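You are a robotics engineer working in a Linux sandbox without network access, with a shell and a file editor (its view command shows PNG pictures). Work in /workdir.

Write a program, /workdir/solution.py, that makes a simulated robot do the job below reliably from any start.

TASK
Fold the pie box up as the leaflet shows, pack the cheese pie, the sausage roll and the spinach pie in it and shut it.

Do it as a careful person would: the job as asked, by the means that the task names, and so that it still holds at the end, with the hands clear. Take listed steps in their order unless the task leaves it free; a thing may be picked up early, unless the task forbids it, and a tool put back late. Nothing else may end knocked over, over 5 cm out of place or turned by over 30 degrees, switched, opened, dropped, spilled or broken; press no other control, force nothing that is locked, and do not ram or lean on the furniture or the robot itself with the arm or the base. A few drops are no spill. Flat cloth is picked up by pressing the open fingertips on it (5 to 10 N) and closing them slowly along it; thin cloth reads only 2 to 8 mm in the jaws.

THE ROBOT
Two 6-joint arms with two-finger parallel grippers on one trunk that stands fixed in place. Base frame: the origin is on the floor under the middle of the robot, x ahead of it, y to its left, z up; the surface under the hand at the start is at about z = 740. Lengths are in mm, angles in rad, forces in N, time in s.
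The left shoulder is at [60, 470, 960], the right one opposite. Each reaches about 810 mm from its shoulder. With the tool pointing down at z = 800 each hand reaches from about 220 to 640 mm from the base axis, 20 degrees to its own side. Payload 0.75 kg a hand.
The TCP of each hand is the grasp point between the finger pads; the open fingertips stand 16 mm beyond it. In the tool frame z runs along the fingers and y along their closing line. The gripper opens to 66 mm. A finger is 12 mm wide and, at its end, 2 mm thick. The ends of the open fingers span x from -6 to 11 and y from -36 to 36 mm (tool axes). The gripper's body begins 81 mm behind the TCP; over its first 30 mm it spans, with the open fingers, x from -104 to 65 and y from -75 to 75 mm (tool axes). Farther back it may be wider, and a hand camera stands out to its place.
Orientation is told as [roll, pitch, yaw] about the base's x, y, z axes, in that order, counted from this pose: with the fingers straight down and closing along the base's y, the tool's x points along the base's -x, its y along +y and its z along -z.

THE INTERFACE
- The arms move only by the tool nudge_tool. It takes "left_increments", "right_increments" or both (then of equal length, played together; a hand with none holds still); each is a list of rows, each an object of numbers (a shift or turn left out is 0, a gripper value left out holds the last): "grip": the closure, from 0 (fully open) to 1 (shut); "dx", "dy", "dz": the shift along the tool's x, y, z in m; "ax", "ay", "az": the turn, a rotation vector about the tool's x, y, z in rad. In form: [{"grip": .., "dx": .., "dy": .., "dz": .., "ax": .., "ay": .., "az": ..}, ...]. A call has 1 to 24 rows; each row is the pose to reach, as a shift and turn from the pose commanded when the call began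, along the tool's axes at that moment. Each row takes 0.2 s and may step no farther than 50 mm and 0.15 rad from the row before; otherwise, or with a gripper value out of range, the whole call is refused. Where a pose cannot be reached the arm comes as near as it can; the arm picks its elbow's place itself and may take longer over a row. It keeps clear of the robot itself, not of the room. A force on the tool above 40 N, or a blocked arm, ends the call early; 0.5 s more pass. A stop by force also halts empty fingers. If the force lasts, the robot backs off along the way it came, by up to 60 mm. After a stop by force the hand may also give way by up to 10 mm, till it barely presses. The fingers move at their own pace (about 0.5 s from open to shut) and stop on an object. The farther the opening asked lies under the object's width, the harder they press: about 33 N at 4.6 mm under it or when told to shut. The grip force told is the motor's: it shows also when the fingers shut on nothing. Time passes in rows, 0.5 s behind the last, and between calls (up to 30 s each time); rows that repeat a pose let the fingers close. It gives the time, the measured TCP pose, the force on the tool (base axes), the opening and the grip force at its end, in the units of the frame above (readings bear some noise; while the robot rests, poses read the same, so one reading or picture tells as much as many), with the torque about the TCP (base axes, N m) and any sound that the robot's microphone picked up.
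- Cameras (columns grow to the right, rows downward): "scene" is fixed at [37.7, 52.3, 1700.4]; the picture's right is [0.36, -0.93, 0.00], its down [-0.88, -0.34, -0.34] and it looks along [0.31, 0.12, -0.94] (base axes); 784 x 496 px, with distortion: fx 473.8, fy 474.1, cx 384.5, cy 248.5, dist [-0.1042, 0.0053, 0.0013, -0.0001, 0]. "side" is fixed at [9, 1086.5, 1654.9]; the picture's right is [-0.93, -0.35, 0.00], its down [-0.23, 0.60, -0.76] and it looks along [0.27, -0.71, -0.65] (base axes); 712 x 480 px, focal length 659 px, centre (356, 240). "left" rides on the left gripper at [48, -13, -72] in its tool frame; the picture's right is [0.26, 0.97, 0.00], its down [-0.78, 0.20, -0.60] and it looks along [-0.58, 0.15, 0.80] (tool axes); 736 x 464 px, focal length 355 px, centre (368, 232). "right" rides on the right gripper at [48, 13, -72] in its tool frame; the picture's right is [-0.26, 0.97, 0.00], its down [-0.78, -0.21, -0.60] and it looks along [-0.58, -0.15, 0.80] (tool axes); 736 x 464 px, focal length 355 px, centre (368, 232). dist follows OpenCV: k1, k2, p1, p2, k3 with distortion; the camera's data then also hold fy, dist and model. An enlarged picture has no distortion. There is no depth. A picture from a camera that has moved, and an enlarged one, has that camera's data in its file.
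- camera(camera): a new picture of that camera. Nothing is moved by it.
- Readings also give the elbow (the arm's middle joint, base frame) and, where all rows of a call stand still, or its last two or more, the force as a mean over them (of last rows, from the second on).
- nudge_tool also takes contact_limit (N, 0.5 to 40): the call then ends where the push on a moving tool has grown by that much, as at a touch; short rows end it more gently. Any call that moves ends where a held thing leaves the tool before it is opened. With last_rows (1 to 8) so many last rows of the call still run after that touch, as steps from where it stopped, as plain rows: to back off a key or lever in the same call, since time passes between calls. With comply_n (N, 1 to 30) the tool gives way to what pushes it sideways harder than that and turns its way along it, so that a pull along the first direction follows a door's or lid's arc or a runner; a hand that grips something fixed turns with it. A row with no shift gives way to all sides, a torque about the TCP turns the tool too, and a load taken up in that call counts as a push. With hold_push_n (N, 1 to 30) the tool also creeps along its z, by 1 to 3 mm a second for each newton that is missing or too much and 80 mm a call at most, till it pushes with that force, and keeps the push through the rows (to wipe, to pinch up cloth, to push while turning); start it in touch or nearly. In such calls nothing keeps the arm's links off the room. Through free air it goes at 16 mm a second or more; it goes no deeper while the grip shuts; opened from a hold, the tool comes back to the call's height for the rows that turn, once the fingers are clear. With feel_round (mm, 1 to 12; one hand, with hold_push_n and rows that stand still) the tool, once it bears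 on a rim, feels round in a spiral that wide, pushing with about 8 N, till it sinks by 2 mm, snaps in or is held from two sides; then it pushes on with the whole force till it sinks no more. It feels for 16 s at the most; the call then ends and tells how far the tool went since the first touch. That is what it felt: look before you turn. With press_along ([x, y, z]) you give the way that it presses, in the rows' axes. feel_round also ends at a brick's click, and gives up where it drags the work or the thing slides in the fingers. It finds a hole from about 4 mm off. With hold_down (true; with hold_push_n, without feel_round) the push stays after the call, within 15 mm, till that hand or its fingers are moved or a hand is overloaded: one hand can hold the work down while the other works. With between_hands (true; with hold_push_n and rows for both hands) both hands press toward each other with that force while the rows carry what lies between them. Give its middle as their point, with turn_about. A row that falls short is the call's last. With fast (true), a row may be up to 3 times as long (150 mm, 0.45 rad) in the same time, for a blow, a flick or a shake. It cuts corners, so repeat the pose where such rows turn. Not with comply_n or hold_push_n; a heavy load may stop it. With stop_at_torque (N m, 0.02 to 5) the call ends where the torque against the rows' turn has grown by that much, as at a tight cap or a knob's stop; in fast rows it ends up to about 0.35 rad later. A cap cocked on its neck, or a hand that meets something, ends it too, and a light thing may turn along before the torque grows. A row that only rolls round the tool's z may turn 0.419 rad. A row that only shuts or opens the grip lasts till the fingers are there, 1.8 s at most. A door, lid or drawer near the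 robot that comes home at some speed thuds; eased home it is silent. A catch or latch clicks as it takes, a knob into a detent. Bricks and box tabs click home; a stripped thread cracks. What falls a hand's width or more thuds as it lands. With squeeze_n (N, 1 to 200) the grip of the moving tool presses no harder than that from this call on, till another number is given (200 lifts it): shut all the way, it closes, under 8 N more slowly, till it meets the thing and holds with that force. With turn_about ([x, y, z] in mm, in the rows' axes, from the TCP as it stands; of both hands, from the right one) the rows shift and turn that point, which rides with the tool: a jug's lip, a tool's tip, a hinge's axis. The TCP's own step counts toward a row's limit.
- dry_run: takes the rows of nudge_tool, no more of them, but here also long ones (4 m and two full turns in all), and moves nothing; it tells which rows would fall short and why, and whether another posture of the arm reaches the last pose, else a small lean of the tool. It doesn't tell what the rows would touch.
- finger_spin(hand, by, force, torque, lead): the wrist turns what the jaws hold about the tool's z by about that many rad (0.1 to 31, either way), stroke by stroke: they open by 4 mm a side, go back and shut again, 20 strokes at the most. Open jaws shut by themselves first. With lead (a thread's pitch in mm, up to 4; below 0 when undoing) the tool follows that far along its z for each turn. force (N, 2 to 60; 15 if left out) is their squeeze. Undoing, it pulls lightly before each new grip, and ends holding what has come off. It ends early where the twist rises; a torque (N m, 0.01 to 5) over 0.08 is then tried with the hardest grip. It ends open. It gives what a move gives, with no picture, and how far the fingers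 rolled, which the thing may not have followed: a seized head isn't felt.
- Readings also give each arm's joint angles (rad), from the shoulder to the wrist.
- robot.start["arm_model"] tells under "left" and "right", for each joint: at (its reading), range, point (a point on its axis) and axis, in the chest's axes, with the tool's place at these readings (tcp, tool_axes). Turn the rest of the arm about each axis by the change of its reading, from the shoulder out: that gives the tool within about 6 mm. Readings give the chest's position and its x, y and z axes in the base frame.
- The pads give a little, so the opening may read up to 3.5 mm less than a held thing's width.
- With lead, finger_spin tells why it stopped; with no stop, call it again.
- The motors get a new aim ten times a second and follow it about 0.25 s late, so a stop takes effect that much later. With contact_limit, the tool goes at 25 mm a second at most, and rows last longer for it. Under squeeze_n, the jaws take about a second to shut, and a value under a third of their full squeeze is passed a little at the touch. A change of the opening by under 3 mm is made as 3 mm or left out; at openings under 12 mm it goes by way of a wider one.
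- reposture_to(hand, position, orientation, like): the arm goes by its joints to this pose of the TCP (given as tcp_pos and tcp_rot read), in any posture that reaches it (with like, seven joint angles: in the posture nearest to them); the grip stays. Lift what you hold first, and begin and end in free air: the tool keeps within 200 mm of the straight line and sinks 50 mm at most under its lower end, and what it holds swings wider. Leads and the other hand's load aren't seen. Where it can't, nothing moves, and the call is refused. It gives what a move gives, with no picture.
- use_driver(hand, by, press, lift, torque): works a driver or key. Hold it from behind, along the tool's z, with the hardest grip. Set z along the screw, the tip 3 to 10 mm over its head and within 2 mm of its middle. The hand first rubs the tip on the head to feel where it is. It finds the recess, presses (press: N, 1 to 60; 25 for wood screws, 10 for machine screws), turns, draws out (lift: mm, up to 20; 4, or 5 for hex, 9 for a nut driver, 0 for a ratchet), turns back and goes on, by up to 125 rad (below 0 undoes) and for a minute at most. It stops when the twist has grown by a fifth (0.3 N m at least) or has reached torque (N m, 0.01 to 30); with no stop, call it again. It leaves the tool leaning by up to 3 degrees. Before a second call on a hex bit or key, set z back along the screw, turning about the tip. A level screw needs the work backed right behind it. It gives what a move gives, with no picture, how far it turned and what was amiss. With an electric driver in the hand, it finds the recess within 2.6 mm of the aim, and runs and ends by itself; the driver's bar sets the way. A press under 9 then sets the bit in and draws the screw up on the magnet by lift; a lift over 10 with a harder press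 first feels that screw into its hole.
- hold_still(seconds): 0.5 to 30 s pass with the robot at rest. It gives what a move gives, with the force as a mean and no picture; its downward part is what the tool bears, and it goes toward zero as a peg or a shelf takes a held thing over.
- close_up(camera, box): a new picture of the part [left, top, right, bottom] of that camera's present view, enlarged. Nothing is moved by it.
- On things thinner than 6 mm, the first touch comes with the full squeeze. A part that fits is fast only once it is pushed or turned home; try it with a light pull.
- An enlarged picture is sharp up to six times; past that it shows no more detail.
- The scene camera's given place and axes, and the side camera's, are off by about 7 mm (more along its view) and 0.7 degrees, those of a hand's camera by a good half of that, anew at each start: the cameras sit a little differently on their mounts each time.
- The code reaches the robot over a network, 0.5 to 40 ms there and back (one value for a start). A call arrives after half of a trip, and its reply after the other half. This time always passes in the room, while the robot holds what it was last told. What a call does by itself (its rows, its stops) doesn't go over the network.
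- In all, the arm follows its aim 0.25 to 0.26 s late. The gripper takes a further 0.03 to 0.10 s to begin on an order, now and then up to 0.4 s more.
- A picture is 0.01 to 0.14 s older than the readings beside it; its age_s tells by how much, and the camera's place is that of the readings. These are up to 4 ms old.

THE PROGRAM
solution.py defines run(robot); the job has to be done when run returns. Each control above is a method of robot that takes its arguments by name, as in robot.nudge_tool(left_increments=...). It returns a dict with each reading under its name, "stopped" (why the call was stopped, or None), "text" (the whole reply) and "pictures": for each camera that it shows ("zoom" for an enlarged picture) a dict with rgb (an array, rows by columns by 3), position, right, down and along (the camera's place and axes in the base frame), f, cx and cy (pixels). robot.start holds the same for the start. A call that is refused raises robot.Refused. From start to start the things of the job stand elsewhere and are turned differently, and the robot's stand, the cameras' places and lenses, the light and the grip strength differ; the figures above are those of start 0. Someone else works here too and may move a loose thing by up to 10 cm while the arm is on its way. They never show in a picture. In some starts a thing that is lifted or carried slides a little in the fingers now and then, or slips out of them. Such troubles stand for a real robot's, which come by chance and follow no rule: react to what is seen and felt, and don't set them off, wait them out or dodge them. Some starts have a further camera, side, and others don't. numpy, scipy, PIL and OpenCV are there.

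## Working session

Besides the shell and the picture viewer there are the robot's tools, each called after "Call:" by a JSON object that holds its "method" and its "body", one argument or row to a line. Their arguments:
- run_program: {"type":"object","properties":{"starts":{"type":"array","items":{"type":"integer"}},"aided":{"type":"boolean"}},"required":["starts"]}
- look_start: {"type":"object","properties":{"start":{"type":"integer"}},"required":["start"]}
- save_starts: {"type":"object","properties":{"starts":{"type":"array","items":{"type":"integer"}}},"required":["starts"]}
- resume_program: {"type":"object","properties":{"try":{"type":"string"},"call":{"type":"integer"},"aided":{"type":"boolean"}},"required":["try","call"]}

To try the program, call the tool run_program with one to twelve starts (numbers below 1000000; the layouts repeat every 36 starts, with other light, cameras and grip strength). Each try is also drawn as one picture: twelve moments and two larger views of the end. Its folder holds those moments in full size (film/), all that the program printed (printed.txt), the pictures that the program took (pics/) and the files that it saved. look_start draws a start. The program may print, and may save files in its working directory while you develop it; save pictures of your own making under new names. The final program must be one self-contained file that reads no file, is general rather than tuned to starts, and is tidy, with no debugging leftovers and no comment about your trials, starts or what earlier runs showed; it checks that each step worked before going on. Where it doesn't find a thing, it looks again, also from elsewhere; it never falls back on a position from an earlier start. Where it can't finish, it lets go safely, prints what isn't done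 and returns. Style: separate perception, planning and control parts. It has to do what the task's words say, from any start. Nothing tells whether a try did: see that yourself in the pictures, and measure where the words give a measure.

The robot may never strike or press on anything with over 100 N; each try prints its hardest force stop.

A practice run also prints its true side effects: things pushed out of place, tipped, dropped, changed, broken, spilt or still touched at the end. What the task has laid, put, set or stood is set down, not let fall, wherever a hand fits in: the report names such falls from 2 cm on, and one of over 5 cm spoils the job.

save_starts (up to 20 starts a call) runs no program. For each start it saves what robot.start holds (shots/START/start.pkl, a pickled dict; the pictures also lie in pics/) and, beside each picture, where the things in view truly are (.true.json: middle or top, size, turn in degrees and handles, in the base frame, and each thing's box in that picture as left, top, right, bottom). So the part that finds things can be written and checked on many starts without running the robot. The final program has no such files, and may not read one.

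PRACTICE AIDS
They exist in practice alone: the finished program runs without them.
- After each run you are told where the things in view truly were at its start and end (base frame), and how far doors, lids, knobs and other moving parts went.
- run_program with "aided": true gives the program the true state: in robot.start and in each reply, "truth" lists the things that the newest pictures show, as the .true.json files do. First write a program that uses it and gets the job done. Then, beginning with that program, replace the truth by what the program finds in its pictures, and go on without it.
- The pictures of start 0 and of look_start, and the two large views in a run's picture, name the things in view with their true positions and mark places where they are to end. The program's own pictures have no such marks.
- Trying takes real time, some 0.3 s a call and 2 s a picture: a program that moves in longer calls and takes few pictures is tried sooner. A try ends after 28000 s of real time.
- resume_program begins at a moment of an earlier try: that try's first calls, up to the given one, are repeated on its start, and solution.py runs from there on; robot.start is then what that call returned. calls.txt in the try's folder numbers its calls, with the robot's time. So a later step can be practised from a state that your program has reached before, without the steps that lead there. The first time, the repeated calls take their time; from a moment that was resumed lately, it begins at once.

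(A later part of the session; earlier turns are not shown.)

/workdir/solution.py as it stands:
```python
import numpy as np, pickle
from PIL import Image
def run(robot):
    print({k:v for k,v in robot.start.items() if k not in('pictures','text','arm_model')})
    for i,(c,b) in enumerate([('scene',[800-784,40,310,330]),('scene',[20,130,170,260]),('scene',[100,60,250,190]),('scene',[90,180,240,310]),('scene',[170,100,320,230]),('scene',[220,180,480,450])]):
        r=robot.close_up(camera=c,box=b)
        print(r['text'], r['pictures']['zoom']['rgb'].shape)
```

View /workdir/runs/002_start1/pics/001_zoom.png

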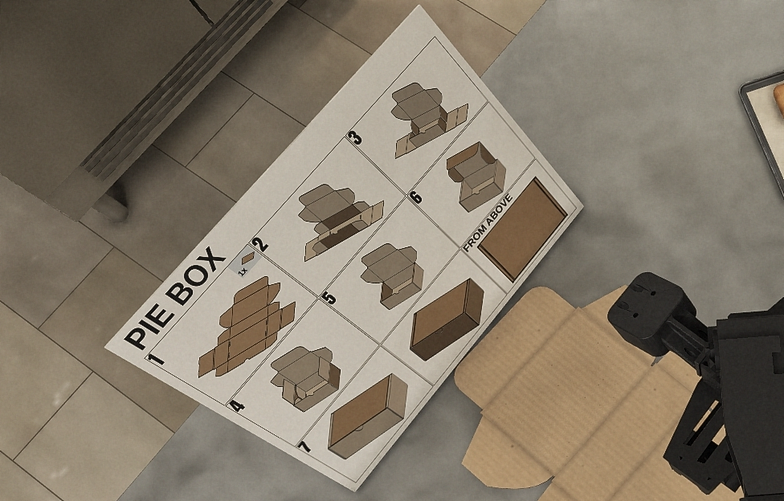

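View /workdir/runs/002_start1/pics/002_zoom.png

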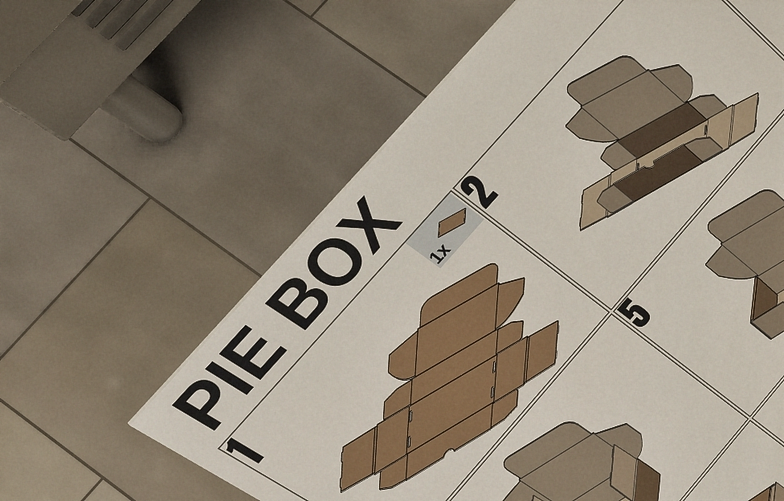

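View /workdir/runs/002_start1/pics/003_zoom.png

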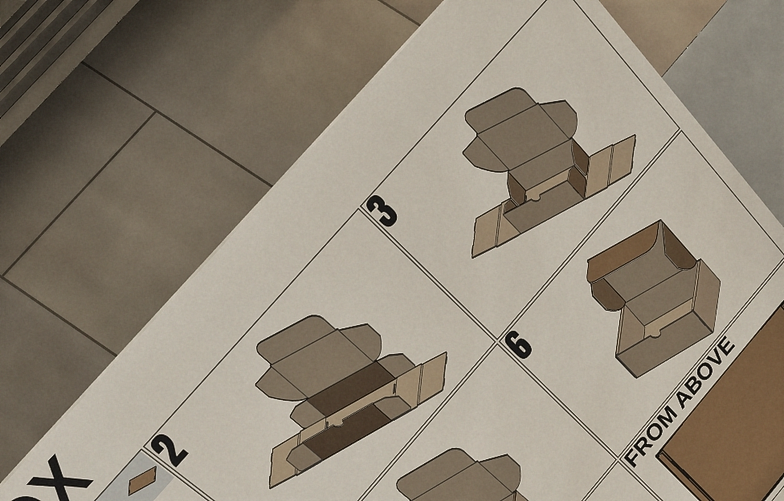

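View /workdir/runs/002_start1/pics/006_zoom.png

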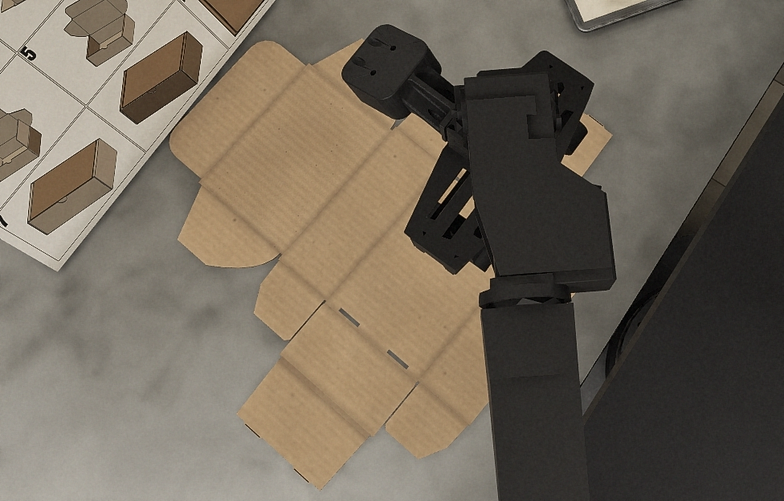

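```bash
cd /workdir; cat > parts.py <<'E'
import json,glob,numpy as np,collections
acc=collections.defaultdict(lambda: collections.defaultdict(list))
for s in range(20):
    th={}
    for f in glob.glob(f'shots/{s}/pics/*.true.json'):
        for t in json.load(open(f))['things']: th[t['name']]=t
    b=th['pie box']; c=np.array(b['centre'][:2]); a=np.radians(b['yaw'])
    R=np.array([[np.cos(a),np.sin(a)],[-np.sin(a),np.cos(a)]])
    for n,t in th.items():
        if 'moves' in t:
            acc[n]['c'].append(R@(np.array(t['centre'][:2])-c))
            acc[n]['p'].append(R@(np.array(t['pivot'][:2])-c))
            acc[n]['ax'].append(R@(np.array(t['axis'][:2])))
            acc[n]['so'].append(t['shut_open'])
            if 'handles' in t: acc[n]['h'].append(R@(np.array(t['handles'][0][:2])-c))
for n in sorted(acc):
    print(n,len(acc[n]['c']),{k:np.round(np.mean(v,0),1).tolist() for k,v in acc[n].items()})
E
python3 parts.py
mkdir -p dev; cat > dev/lib0.py <<'E'
import numpy as np, time, pickle
from scipy.spatial.transform import Rotation as Rot
R0=np.diag([-1.,1,-1])
def rpy2R(r): return Rot.from_euler('xyz',r).as_matrix()@R0
def R2rpy(R): return Rot.from_matrix(R@R0).as_euler('xyz')
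def Rv(v): return Rot.from_rotvec(v).as_matrix()
def rv(R): return Rot.from_matrix(R).as_rotvec()
class Bot:
    def __init__(s,robot):
        s.r=robot; s.last=robot.start
        s.cmd={h:s.read(h) for h in('left','right')}
    def read(s,h): return np.array(s.last[h+'_tcp_pos'],float),rpy2R(s.last[h+'_tcp_rot'])
    def go(s,step=40,astep=0.13,minrows=1,hold=0,grip=None,**kw):
        tg={h:kw.pop(h) for h in('left','right') if h in kw}
        grip=grip or {}
        n=minrows
        for h,(p,R) in tg.items():
            p0,Rs=s.cmd[h]
            n=max(n,int(np.ceil(np.linalg.norm(np.array(p)-p0)/step)),int(np.ceil(np.linalg.norm(rv(Rs.T@R))/astep)))
        paths={}
        for h,(p,R) in tg.items():
            p0,Rs=s.cmd[h]; w=rv(Rs.T@R)
            paths[h]=[(p0+(np.array(p)-p0)*i/n,Rs@Rv(w*i/n)) for i in list(range(1,n+1))+[n]*hold]
        return s.play(paths,grip,**kw)
    def play(s,paths,grip={},**kw):
        n=len(next(iter(paths.values())))
        for i in range(0,n,24):
            a={}
            for h,path in paths.items():
                p0,Rs=s.cmd[h]; rows=[]
                for p,R in path[i:i+24]:
                    d=Rs.T@(p-p0)/1000; w=rv(Rs.T@R)
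                    row=dict(dx=d[0],dy=d[1],dz=d[2],ax=w[0],ay=w[1],az=w[2])
                    if h in grip: row['grip']=grip[h]
                    rows.append({k:float(v) for k,v in row.items()})
                a[h+'_increments']=rows
                s.cmd[h]=path[i:i+24][-1]
            s.last=s.r.nudge_tool(**a,**kw)
            if s.last['stopped']:
                print('STOP',s.last['stopped'])
                break
        return s.last
    def show(s,tag=''):
        o=tag+' t=%.1f'%s.last['time_s']
        for h in('left','right'):
            p,R=s.read(h); pc,Rc=s.cmd[h]
            o+=' | %s p%s e%s a%s F%s w%.1f'%(h[0],np.round(p,1),np.round(p-pc,1),np.round(np.degrees(rv(R@Rc.T)),1),np.round(s.last[h+'_contact_force'],1),s.last[h+'_width'])
        print(o)
E
cat dev/lib0.py > solution.py; cat >> solution.py <<'E'
def run(robot):
    b=Bot(robot)
    t=time.time()
    r=b.go(left=([300,560,1000],R0),right=([300,-500,1000],R0))
    print(time.time()-t, r['text'][:3000], list(r['pictures'])); b.show()
    for bx in ([220,180,480,450],[240,190,370,280],[240,260,370,350],[280,340,410,440],[340,190,470,280],[340,260,470,350]):
        robot.close_up(camera='scene',box=bx)
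    for bx in ([60,170,190,260],[110,230,240,320],[120,110,250,200],[170,170,300,260],[160,60,290,150]):
        robot.close_up(camera='scene',box=bx)
    print(time.time()-t)
    r=robot.camera(camera='side'); print(r['text'], list(r))
E
```

```text
dehumidifier fan 1 {'c': [778.7, -173.7], 'p': [778.7, -173.7], 'ax': [0.0, 0.0], 'so': [0.0, 360.0]}
pie box back wall 20 {'c': [-0.1, 90.7], 'p': [0.1, 58.5], 'ax': [1.0, 0.0], 'so': [90.0, 0.0]}
pie box front wall 17 {'c': [0.2, -90.2], 'p': [0.2, -58.5], 'ax': [-1.0, -0.0], 'so': [90.0, 0.0]}
pie box left back ear 15 {'c': [-114.3, 88.9], 'p': [-88.4, 91.0], 'ax': [-0.0, 1.0], 'so': [90.0, 0.0], 'h': [-134.8, 84.8]}
pie box left front ear 13 {'c': [-114.2, -89.1], 'p': [-88.2, -91.1], 'ax': [-0.0, 1.0], 'so': [90.0, 0.0], 'h': [-134.5, -85.3]}
pie box left inner wall 3 {'c': [-190.6, -0.9], 'p': [-159.4, -1.0], 'ax': [-0.0, 1.0], 'so': [90.0, 0.0], 'h': [-214.8, -0.9]}
pie box left lid wing 3 {'c': [-106.9, 181.2], 'p': [-83.0, 178.5], 'ax': [-0.0, 1.0], 'so': [90.0, 0.0], 'h': [-131.2, 192.6]}
pie box left outer wall 18 {'c': [-122.7, -0.1], 'p': [-90.6, -0.0], 'ax': [-0.0, 1.0], 'so': [90.0, 0.0]}
pie box left wall top 9 {'c': [-157.2, -0.5], 'p': [-154.7, -0.6], 'ax': [-0.0, 1.0], 'so': [90.0, 0.0]}
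pie box lid 10 {'c': [0.1, 179.9], 'p': [-0.1, 122.7], 'ax': [1.0, 0.0], 'so': [90.0, 0.0]}
pie box right back ear 18 {'c': [114.5, 89.2], 'p': [88.3, 91.2], 'ax': [0.0, -1.0], 'so': [90.0, 0.0], 'h': [135.0, 85.3]}
pie box right front ear 17 {'c': [114.6, -88.5], 'p': [88.7, -90.8], 'ax': [0.0, -1.0], 'so': [90.0, 0.0], 'h': [134.9, -84.8]}
pie box right inner wall 15 {'c': [191.2, 0.5], 'p': [159.6, 0.3], 'ax': [0.0, -1.0], 'so': [90.0, 0.0], 'h': [215.1, 0.4]}
pie box right lid wing 8 {'c': [106.8, 181.3], 'p': [82.6, 179.1], 'ax': [0.0, -1.0], 'so': [90.0, 0.0], 'h': [130.5, 193.1]}
pie box right outer wall 19 {'c': [123.1, 0.4], 'p': [91.0, 0.2], 'ax': [0.0, -1.0], 'so': [90.0, 0.0]}
pie box right wall top 18 {'c': [157.4, 0.4], 'p': [155.0, 0.5], 'ax': [0.0, -1.0], 'so': [90.0, 0.0]}
```

Call:
{"method": "run_program", "body": {
  "starts": [1]
}}

```text
start 1: the program ran to its end; ended at 3 s after 13 calls; force stops 0; side effects: none; picture: runs/003_start1/film.png
truly, at the start (base frame, mm): pie box middle [371.0, 172.0, 741.0], turned -96.0 degrees; cheese pie middle [526.0, -306.0, 754.0], turned 54.0 degrees; pie box inside top [375.0, 171.0, 742.0], turned -96.0 degrees; sausage roll middle [455.0, -255.0, 755.0], turned 54.0 degrees; spinach pie middle [383.0, -203.0, 754.0], turned 54.0 degrees; pastry tray middle [455.0, -255.0, 744.0], turned 54.0 degrees; pie box front wall middle [281.0, 181.0, 741.0], turned to 0.0 degrees (shut 90.0, open 0.0); pie box right front ear middle [271.0, 67.0, 741.0], turned to -0.0 degrees (shut 90.0, open 0.0); pie box right outer wall middle [359.0, 49.0, 741.0], turned to -0.0 degrees (shut 90.0, open 0.0); pie box right wall top middle [356.0, 15.0, 741.0], turned to 0.0 degrees (shut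 90.0, open 0.0); pie box back wall middle [461.0, 163.0, 741.0], turned to -0.0 degrees (shut 90.0, open 0.0); pie box right back ear middle [448.0, 49.0, 741.0], turned to 0.0 degrees (shut 90.0, open 0.0); pie box right inner wall middle [352.0, -18.0, 741.0], turned to 0.0 degrees (shut 90.0, open 0.0); pie box left front ear middle [294.0, 294.0, 741.0], turned to -0.0 degrees (shut 90.0, open 0.0); pie box left outer wall middle [383.0, 294.0, 741.0], turned to -0.0 degrees (shut 90.0, open 0.0); pie box left back ear middle [471.0, 277.0, 741.0], turned to 0.0 degrees (shut 90.0, open 0.0)
truly, at the end (base frame, mm): pie box middle [371.0, 172.0, 741.0], turned -96.0 degrees; cheese pie middle [526.0, -306.0, 754.0], turned 54.0 degrees; pie box inside top [375.0, 171.0, 742.0], turned -96.0 degrees; sausage roll middle [455.0, -255.0, 755.0], turned 54.0 degrees; spinach pie middle [383.0, -203.0, 754.0], turned 54.0 degrees; dehumidifier fan middle [530.0, -690.0, 910.0], turned to -0.0 degrees (shut 0.0, open 360.0); pie box left inner wall middle [390.0, 362.0, 741.0], turned to 0.0 degrees (shut 90.0, open 0.0); pie box left wall top middle [386.0, 328.0, 741.0], turned to 0.0 degrees (shut 90.0, open 0.0); pie box left front ear middle [294.0, 294.0, 741.0], turned to -0.0 degrees (shut 90.0, open 0.0); pie box left outer wall middle [383.0, 294.0, 741.0], turned to -0.0 degrees (shut 90.0, open 0.0); pastry tray middle [455.0, -255.0, 744.0], turned 54.0 degrees; pie box left back ear middle [471.0, 277.0, 741.0], turned to 0.0 degrees (shut 90.0, open 0.0)
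truly, parts that move: pie box front wall turns from 90 (shut) to 0 (open) degrees: 0 at the start, 0 to 0 on the way, 0 at the end; pie box right front ear turns from 90 (shut) to 0 (open) degrees: -0 at the start, -0 to -0 on the way, -0 at the end; pie box right outer wall turns from 90 (shut) to 0 (open) degrees: -0 at the start, -0 to -0 on the way, -0 at the end; pie box right wall top turns from 90 (shut) to 0 (open) degrees: 0 at the start, 0 to 0 on the way, 0 at the end; pie box back wall turns from 90 (shut) to 0 (open) degrees: -0 at the start, -0 to -0 on the way, -0 at the end; pie box right back ear turns from 90 (shut) to 0 (open) degrees: 0 at the start, 0 to 0 on the way, 0 at the end; pie box right inner wall turns from 90 (shut) to 0 (open) degrees: 0 at the start, 0 to 0 on the way, 0 at the end; pie box left front ear turns from 90 (shut) to 0 (open) degrees: -0 at the start, -0 to -0 on the way, -0 at the end
1.3508570194244385 time_s: 2.8
left_tcp_pos: [295.8, 555.7, 996.8]
left_tcp_rot: [-0.026, 0.01, 0.002]
left_contact_force: [-3.4, -1.0, -1.6]
left_wrist_torque: [-0.01, 0.07, 0.02]
left_width: 65.9
left_finger_force: 0.2
left_joint angles: [-0.365, -0.318, 0.0, 2.115, 0.019, 1.365, -0.367]
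left_elbow: [24.9, 457.1, 1264.0]
right_tcp_pos: [302.0, -498.2, 999.0]
right_tcp_rot: [0.009, -0.005, -0.002]
right_contact_force: [3.9, -0.9, 0.7]
right_wrist_torque: [-0.01, -0.07, -0.07]
right_width: 65.9
right_finger_force: 0.1
right_joint angles: [-0.124, -0.361, 0.0, 2.143, 0.01, 1.356, -0.126]
right_elbow: [9.9, -463.9, 1261.9]
left joints allow a turn about the tool's z of: [2.618, -3.316]
right joints allow a turn about the tool's z of: [3.142, -2.793]
chest position: [-0.1, -0.1, 960.0]
chest axes: [[1.0, 0.0, 0.0], [0.0, 1.0, 0.0], [0.0, 0.0, 1.0]] []
 t=2.8 | l p[295.8 555.7 996.8] e[-4.2 -4.3 -3.2] a[-1.5  0.6  0.1] F[-3.4 -1.  -1.6] w65.9 | r p[ 302.  -498.2  999. ] e[ 2.   1.8 -1. ] a[ 0.5 -0.3 -0.1] F[ 3.9 -0.9  0.7] w65.9
8.23023247718811
taken ['stopped', 'text', 'taken', 'pictures']
```

```bash
cd /workdir; ls runs/003_start1/pics | tr '\n' ' '; cat runs/003_start1/pics/003_zoom.json; cat > dev/vis.py <<'E'
import numpy as np, json, cv2
from PIL import Image
def load(p):
    d=json.load(open(p.replace('.png','.json'))); d['rgb']=np.array(Image.open(p).convert('RGB')); return d
def proj(d,P):
    P=np.asarray(P,float); R=np.array([d['right'],d['down'],d['along']]); q=(P-np.array(d['position']))@R.T
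    x=q[...,0]/q[...,2]; y=q[...,1]/q[...,2]
    if d.get('dist') is not None:
        k1,k2,p1,p2,k3=d['dist']; r=x*x+y*y; g=1+k1*r+k2*r*r+k3*r**3
        x,y=x*g+2*p1*x*y+p2*(r+2*x*x),y*g+p1*(r+2*y*y)+2*p2*x*y
    return np.stack([d['f']*x+d['cx'],d.get('fy',d['f'])*y+d['cy']],-1)
def rect(d,o,eu,ev,ur,vr,s):
    u=np.arange(ur[0],ur[1],1/s); v=np.arange(vr[1],vr[0],-1/s)
    P=np.array(o)+u[None,:,None]*np.array(eu)+v[:,None,None]*np.array(ev)
    px=proj(d,P).astype(np.float32)-0.5
    return cv2.remap(d['rgb'],px[...,0],px[...,1],cv2.INTER_LINEAR)
E
cat > t.py <<'E'
import sys; sys.path.insert(0,'dev')
from vis import *
a=np.radians(-96); eu=[np.cos(a),np.sin(a),0]; ev=[-np.sin(a),np.cos(a),0]
out=None
for i in (2,3,4,5,6,7):
    d=load(f'runs/003_start1/pics/{i:03d}_zoom.png')
    im=rect(d,[371,172,742],eu,ev,(-260,260),(-150,310),3)
    if out is None: out=im
    else:
        m=cv2.erode((im.sum(2)>0).astype(np.uint8),np.ones((5,5)))>0; out[m]=im[m]
Image.fromarray(out).save('pics/blank.png')
E
python3 t.py
```

```text
000_left.json 000_left.png 000_right.json 000_right.png 000_scene.json 000_scene.png 000_side.json 000_side.png 002_zoom.json 002_zoom.png 003_zoom.json 003_zoom.png 004_zoom.json 004_zoom.png 005_zoom.json 005_zoom.png 006_zoom.json 006_zoom.png 007_zoom.json 007_zoom.png 008_zoom.json 008_zoom.png 009_zoom.json 009_zoom.png 010_zoom.json 010_zoom.png 011_zoom.json 011_zoom.png 012_zoom.json 012_zoom.png 013_side.json 013_side.png {"position": [254.6, 269.0, 1731.3], "right": [-0.8233, -0.5676, 0.0], "down": [-0.5451, 0.7906, -0.279], "along": [0.1583, -0.2297, -0.9603], "f": 3097.0, "cx": 834.4, "cy": 326.1, "age_s": 0.103}
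```

View /workdir/pics/blank.png

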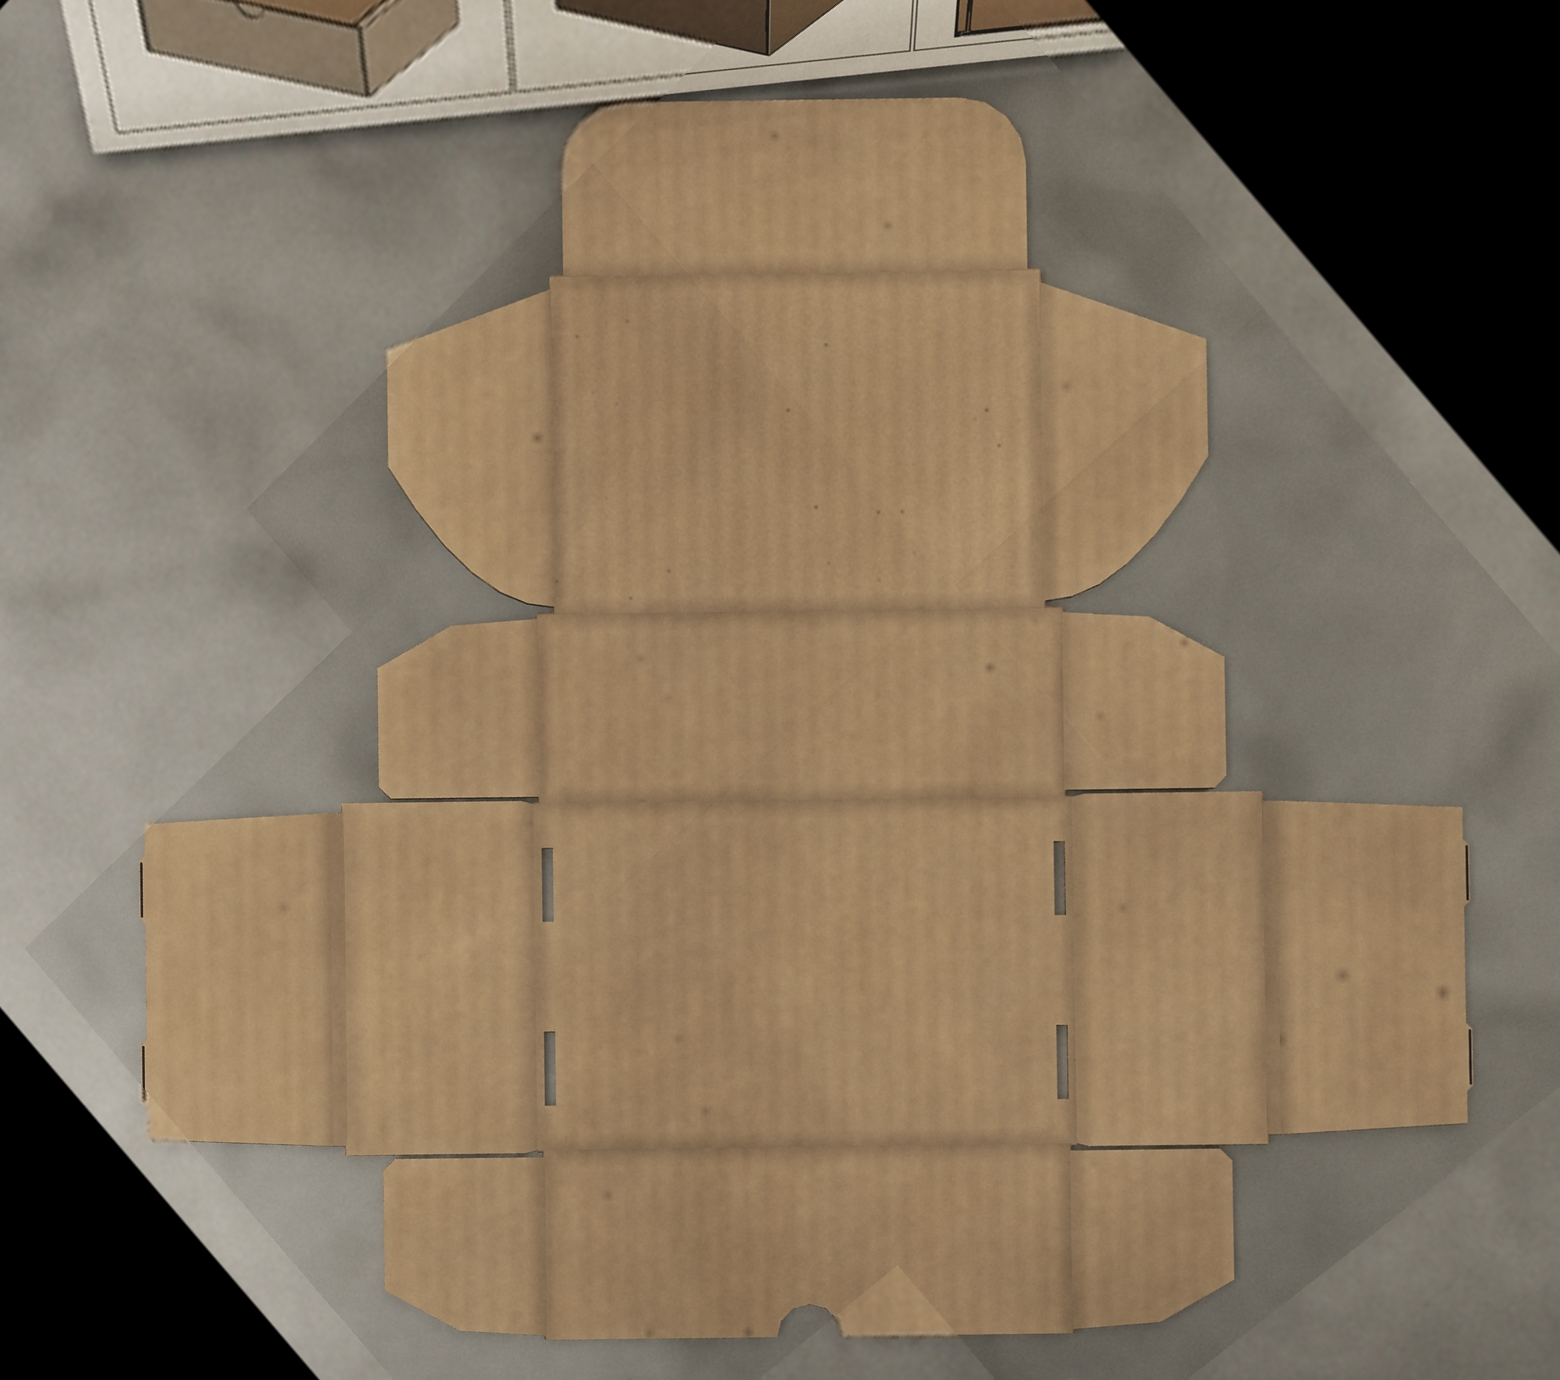

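```bash
cd /workdir; cat > t.py <<'E'
import sys; sys.path.insert(0,'dev')
from vis import *
d1=load('runs/002_start1/pics/001_zoom.png')
src=np.array([[104,348],[419,5],[583,206],[356,491]],float)
def ray(d,p): 
    return (p[0]-d['cx'])/d['f'],(p[1]-d['cy'])/d['f']
nr=np.array([ray(d1,p) for p in src],np.float32)
W,H=1500,1300
Hm=cv2.getPerspectiveTransform(np.array([[0,0],[W,0],[W,H],[0,H]],np.float32),nr)
out=None
for p in ['runs/002_start1/pics/001_zoom.png']+[f'runs/002_start1/pics/{i:03d}_zoom.png' for i in (2,3,4,5)]+[f'runs/003_start1/pics/{i:03d}_zoom.png' for i in range(8,13)]:
    d=load(p); K=np.array([[d['f'],0,d['cx']],[0,d['f'],d['cy']],[0,0,1]])
    im=cv2.warpPerspective(d['rgb'],K@Hm,(W,H),flags=cv2.WARP_INVERSE_MAP|cv2.INTER_LINEAR)
    if out is None: out=im
    else:
        m=cv2.erode((im.sum(2)>0).astype(np.uint8),np.ones((5,5)))>0; out[m]=im[m]
Image.fromarray(out).save('pics/leaflet.png')
E
python3 t.py
```

```text
(no output)
```

View /workdir/pics/leaflet.png

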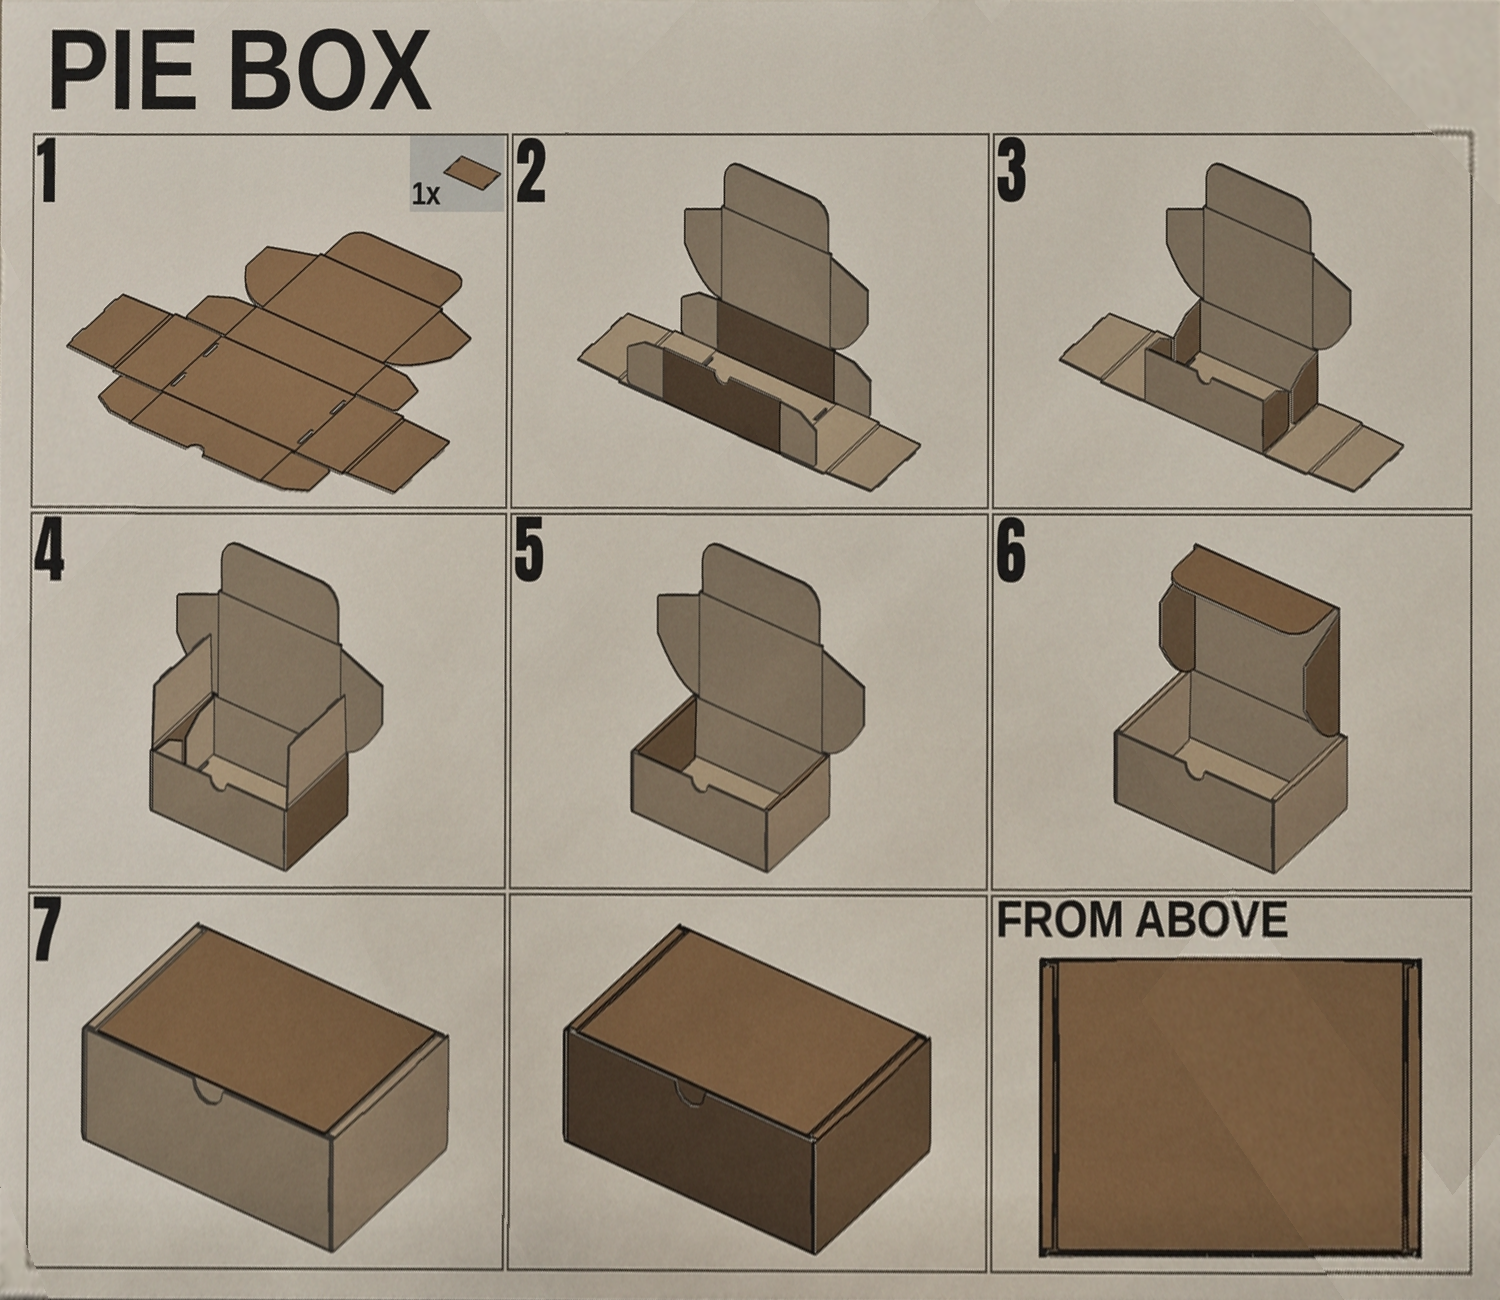

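```bash
cd /workdir; cat >> dev/vis.py <<'E'
def ray(d,p):
    x=(p[0]-d['cx'])/d['f']; y=(p[1]-d['cy'])/d.get('fy',d['f'])
    if d.get('dist') is not None:
        x,y=cv2.undistortPoints(np.array([[[x,y]]],float),np.eye(3),np.array(d['dist'],float))[0,0]
    return np.array(d['right'])*x+np.array(d['down'])*y+np.array(d['along'])
def onz(d,p,z):
    r=ray(d,p); o=np.array(d['position']); return o+r*(z-o[2])/r[2]
def tri(*obs):
    A=np.zeros((3,3)); b=np.zeros(3)
    for d,p in obs:
        r=ray(d,p); r/=np.linalg.norm(r); M=np.eye(3)-np.outer(r,r); A+=M; b+=M@np.array(d['position'])
    return np.linalg.solve(A,b)
E
cat > t.py <<'E'
import sys; sys.path.insert(0,'dev')
from vis import *
np.set_printoptions(precision=0,suppress=True)
a=load('shots/0/pics/000_scene.png'); b=load('shots/0/pics/000_side.png')
print('deck corner',tri((a,(153,237)),(b,(366,449))))
print('leaflet',tri((a,(477,161)),(b,(258,222))), tri((a,(521,31)),(b,(187,90))))
print(onz(a,(605,410),833),onz(a,(657,147),740),onz(a,(211,10),740),onz(a,(477,161),740),onz(a,(313,112),740))
c=load('shots/1/pics/000_scene.png')
print(onz(c,(1410-784,100),740),onz(c,(1190-784,470),740),onz(c,(955-784,326),740),onz(c,(1091-784,152),740))
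c=load('shots/2/pics/000_scene.png')
print([onz(c,p,740) for p in [(32,839-496),(85,558-496),(590,577-496),(601,848-496),(252,642-496),(436,646-496)]])
E
python3 t.py
cat dev/lib0.py > solution.py; cat >> solution.py <<'E'
def look(robot,cam,P,half):
    d=robot.start['pictures'][cam]; R=np.array([d['right'],d['down'],d['along']]); q=R@(np.array(P)-d['position'])
    x=d['f']*q[0]/q[2]+d['cx']; y=d['f']*q[1]/q[2]+d['cy']; h=d['f']*half/q[2]
    return robot.close_up(camera=cam,box=[int(x-h*1.5),int(y-h),int(x+h*1.5),int(y+h)])
def run(robot):
    b=Bot(robot)
    d=robot.start['pictures']['scene']
    r=b.go(left=([300,560,1000],R0),right=([300,-500,1000],R0))
    # right hand level, seen from above
    Rl=Rv([0,0,1.2])@Rv([0,-np.pi/2,0])@R0
    b.go(right=([420,50,1100],Rl),hold=2); b.show()
    P=b.read('right')[0]-Rl[:,2]*70
    look(robot,'scene',P,120); look(robot,'scene',P+Rl[:,2]*45,60); robot.camera(camera='right')
    b.go(right=([420,50,1100],Rl),hold=4,grip={'right':1}); b.show()
    look(robot,'scene',P,120); look(robot,'scene',P+Rl[:,2]*45,60); robot.camera(camera='right')
    b.go(right=([420,50,1100],Rl@Rv([0,0,np.pi/2])),hold=2); b.show()
    look(robot,'scene',P,120); look(robot,'scene',P+Rl[:,2]*45,60); look(robot,'side',P,120)
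E
```

```text
deck corner [180. 602. 841.]
leaflet [651.  51. 705.] [ 773.   54. 1015.]
[ 183. -315.  833.] [ 844. -352.  740.] [844. 877. 740.] [638.  52. 740.] [626. 464. 740.]
[ 190. -513.  740.] [169. 329. 740.] [652. 369. 740.] [654. -44. 740.]
[array([131., 771., 740.]), array([828., 786., 740.]), array([ 849., -463.,  740.]), array([ 197., -471.,  740.]), array([622., 332., 740.]), array([639., -95., 740.])]
```

Call:
{"method": "run_program", "body": {
  "starts": [1]
}}

```text
start 1: the program ran to its end; ended at 12 s after 13 calls; force stops 0; side effects: none; picture: runs/004_start1/film.png
truly, at the start (base frame, mm): pie box middle [371.0, 172.0, 741.0], turned -96.0 degrees; cheese pie middle [526.0, -306.0, 754.0], turned 54.0 degrees; pie box inside top [375.0, 171.0, 742.0], turned -96.0 degrees; sausage roll middle [455.0, -255.0, 755.0], turned 54.0 degrees; spinach pie middle [383.0, -203.0, 754.0], turned 54.0 degrees; pastry tray middle [455.0, -255.0, 744.0], turned 54.0 degrees; pie box front wall middle [281.0, 181.0, 741.0], turned to 0.0 degrees (shut 90.0, open 0.0); pie box right front ear middle [271.0, 67.0, 741.0], turned to -0.0 degrees (shut 90.0, open 0.0); pie box right outer wall middle [359.0, 49.0, 741.0], turned to -0.0 degrees (shut 90.0, open 0.0); pie box right wall top middle [356.0, 15.0, 741.0], turned to 0.0 degrees (shut 90.0, open 0.0); pie box back wall middle [461.0, 163.0, 741.0], turned to -0.0 degrees (shut 90.0, open 0.0); pie box right back ear middle [448.0, 49.0, 741.0], turned to 0.0 degrees (shut 90.0, open 0.0); pie box right inner wall middle [352.0, -18.0, 741.0], turned to 0.0 degrees (shut 90.0, open 0.0); pie box left front ear middle [294.0, 294.0, 741.0], turned to -0.0 degrees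 (shut 90.0, open 0.0); pie box left outer wall middle [383.0, 294.0, 741.0], turned to -0.0 degrees (shut 90.0, open 0.0); pie box left back ear middle [471.0, 277.0, 741.0], turned to 0.0 degrees (shut 90.0, open 0.0)
truly, at the end (base frame, mm): pie box middle [371.0, 172.0, 741.0], turned -96.0 degrees; cheese pie middle [526.0, -306.0, 754.0], turned 54.0 degrees; pie box inside top [375.0, 171.0, 742.0], turned -96.0 degrees; sausage roll middle [455.0, -255.0, 755.0], turned 54.0 degrees; spinach pie middle [383.0, -203.0, 754.0], turned 54.0 degrees; pie box left inner wall middle [390.0, 362.0, 741.0], turned to 0.0 degrees (shut 90.0, open 0.0); pie box right back ear middle [448.0, 49.0, 741.0], turned to 0.0 degrees (shut 90.0, open 0.0); pie box left wall top middle [386.0, 328.0, 741.0], turned to 0.0 degrees (shut 90.0, open 0.0); pie box right outer wall middle [359.0, 49.0, 741.0], turned to -0.0 degrees (shut 90.0, open 0.0); pie box right wall top middle [356.0, 15.0, 741.0], turned to 0.0 degrees (shut 90.0, open 0.0); pie box right inner wall middle [352.0, -18.0, 741.0], turned to 0.0 degrees (shut 90.0, open 0.0); pie box left front ear middle [294.0, 294.0, 741.0], turned to -0.0 degrees (shut 90.0, open 0.0); pie box back wall middle [461.0, 163.0, 741.0], turned to -0.0 degrees (shut 90.0, open 0.0); pie box right lid wing middle [541.0, 48.0, 741.0], turned to 0.0 degrees (shut 90.0, open 0.0); pie box left outer wall middle [383.0, 294.0, 741.0], turned to -0.0 degrees (shut 90.0, open 0.0); pie box right front ear middle [271.0, 67.0, 741.0], turned to -0.0 degrees (shut 90.0, open 0.0)
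truly, parts that move: pie box front wall turns from 90 (shut) to 0 (open) degrees: 0 at the start, 0 to 0 on the way, 0 at the end; pie box right front ear turns from 90 (shut) to 0 (open) degrees: -0 at the start, -0 to -0 on the way, -0 at the end; pie box right outer wall turns from 90 (shut) to 0 (open) degrees: -0 at the start, -0 to -0 on the way, -0 at the end; pie box right wall top turns from 90 (shut) to 0 (open) degrees: 0 at the start, 0 to 0 on the way, 0 at the end; pie box back wall turns from 90 (shut) to 0 (open) degrees: -0 at the start, -0 to -0 on the way, -0 at the end; pie box right back ear turns from 90 (shut) to 0 (open) degrees: 0 at the start, 0 to 0 on the way, 0 at the end; pie box right inner wall turns from 90 (shut) to 0 (open) degrees: 0 at the start, 0 to 0 on the way, 0 at the end; pie box left front ear turns from 90 (shut) to 0 (open) degrees: -0 at the start, -0 to -0 on the way, -0 at the end
 t=6.8 | l p[297.  556.3 997.4] e[-3.  -3.7 -2.6] a[-1.5  0.5  0. ] F[-2.5 -1.2 -1.4] w65.9 | r p[ 423.8   47.2 1098.1] e[ 3.8 -2.8 -1.9] a[-0.9  0.2 -0.6] F[-3.1 -4.2  1.1] w65.9
 t=8.8 | l p[297.3 556.5 997.7] e[-2.7 -3.5 -2.3] a[-1.5  0.4  0.1] F[-2.2 -1.7 -1.2] w65.9 | r p[ 424.    48.  1098.8] e[ 4.  -2.  -1.2] a[-0.8 -0.  -0.6] F[-3.5 -4.7  0.7] w0.0
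 t=12.4 | l p[297.8 556.5 998.1] e[-2.2 -3.5 -1.9] a[-1.4  0.3  0.1] F[-1.6 -1.9 -0.7] w65.9 | r p[ 422.2   49.4 1100.5] e[ 2.2 -0.6  0.5] a[-0.5 -0.6 -0.1] F[-0.7 -0.3 -0.1] w0.0
```

```bash
cd /workdir; cat > dev/mont.py <<'E'
import sys,glob
from PIL import Image, ImageDraw
def mont(files,out,cols=2,w=784,gamma=1.0):
    h=int(w*0.64); rows=(len(files)+cols-1)//cols
    W=Image.new('RGB',(w*cols,h*rows))
    for i,f in enumerate(files):
        im=Image.open(f).convert('RGB'); s=min(w/im.width,h/im.height); im=im.resize((int(im.width*s),int(im.height*s)),Image.LANCZOS)
        if gamma!=1: im=im.point(lambda v:int(255*(v/255)**gamma))
        ImageDraw.Draw(im).text((3,3),f.split('/')[-1],fill=(255,255,0))
        W.paste(im,((i%cols)*w,(i//cols)*h))
    W.save(out)
if __name__=='__main__':
    run=sorted(glob.glob(f'runs/{int(sys.argv[1]):03d}_*'))[0]; cols=int(sys.argv[2]); w=int(sys.argv[3]); g=float(sys.argv[4])
    fs=sorted(glob.glob(run+'/pics/*.png')); fs=[f for f in fs if not f.split('/')[-1].startswith('000')]
    if len(sys.argv)>5: fs=eval('fs['+sys.argv[5]+']') if ':' in sys.argv[5] else [fs[int(i)] for i in sys.argv[5].split(',')]
    print([f.split('/')[-1] for f in fs]); mont(fs,'pics/m.png',cols,w,g)
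E
python3 dev/mont.py 4 3 640 0.55
```

```text
['004_zoom.png', '005_zoom.png', '006_right.png', '008_zoom.png', '009_zoom.png', '010_right.png', '013_zoom.png', '014_zoom.png', '015_zoom.png']
```

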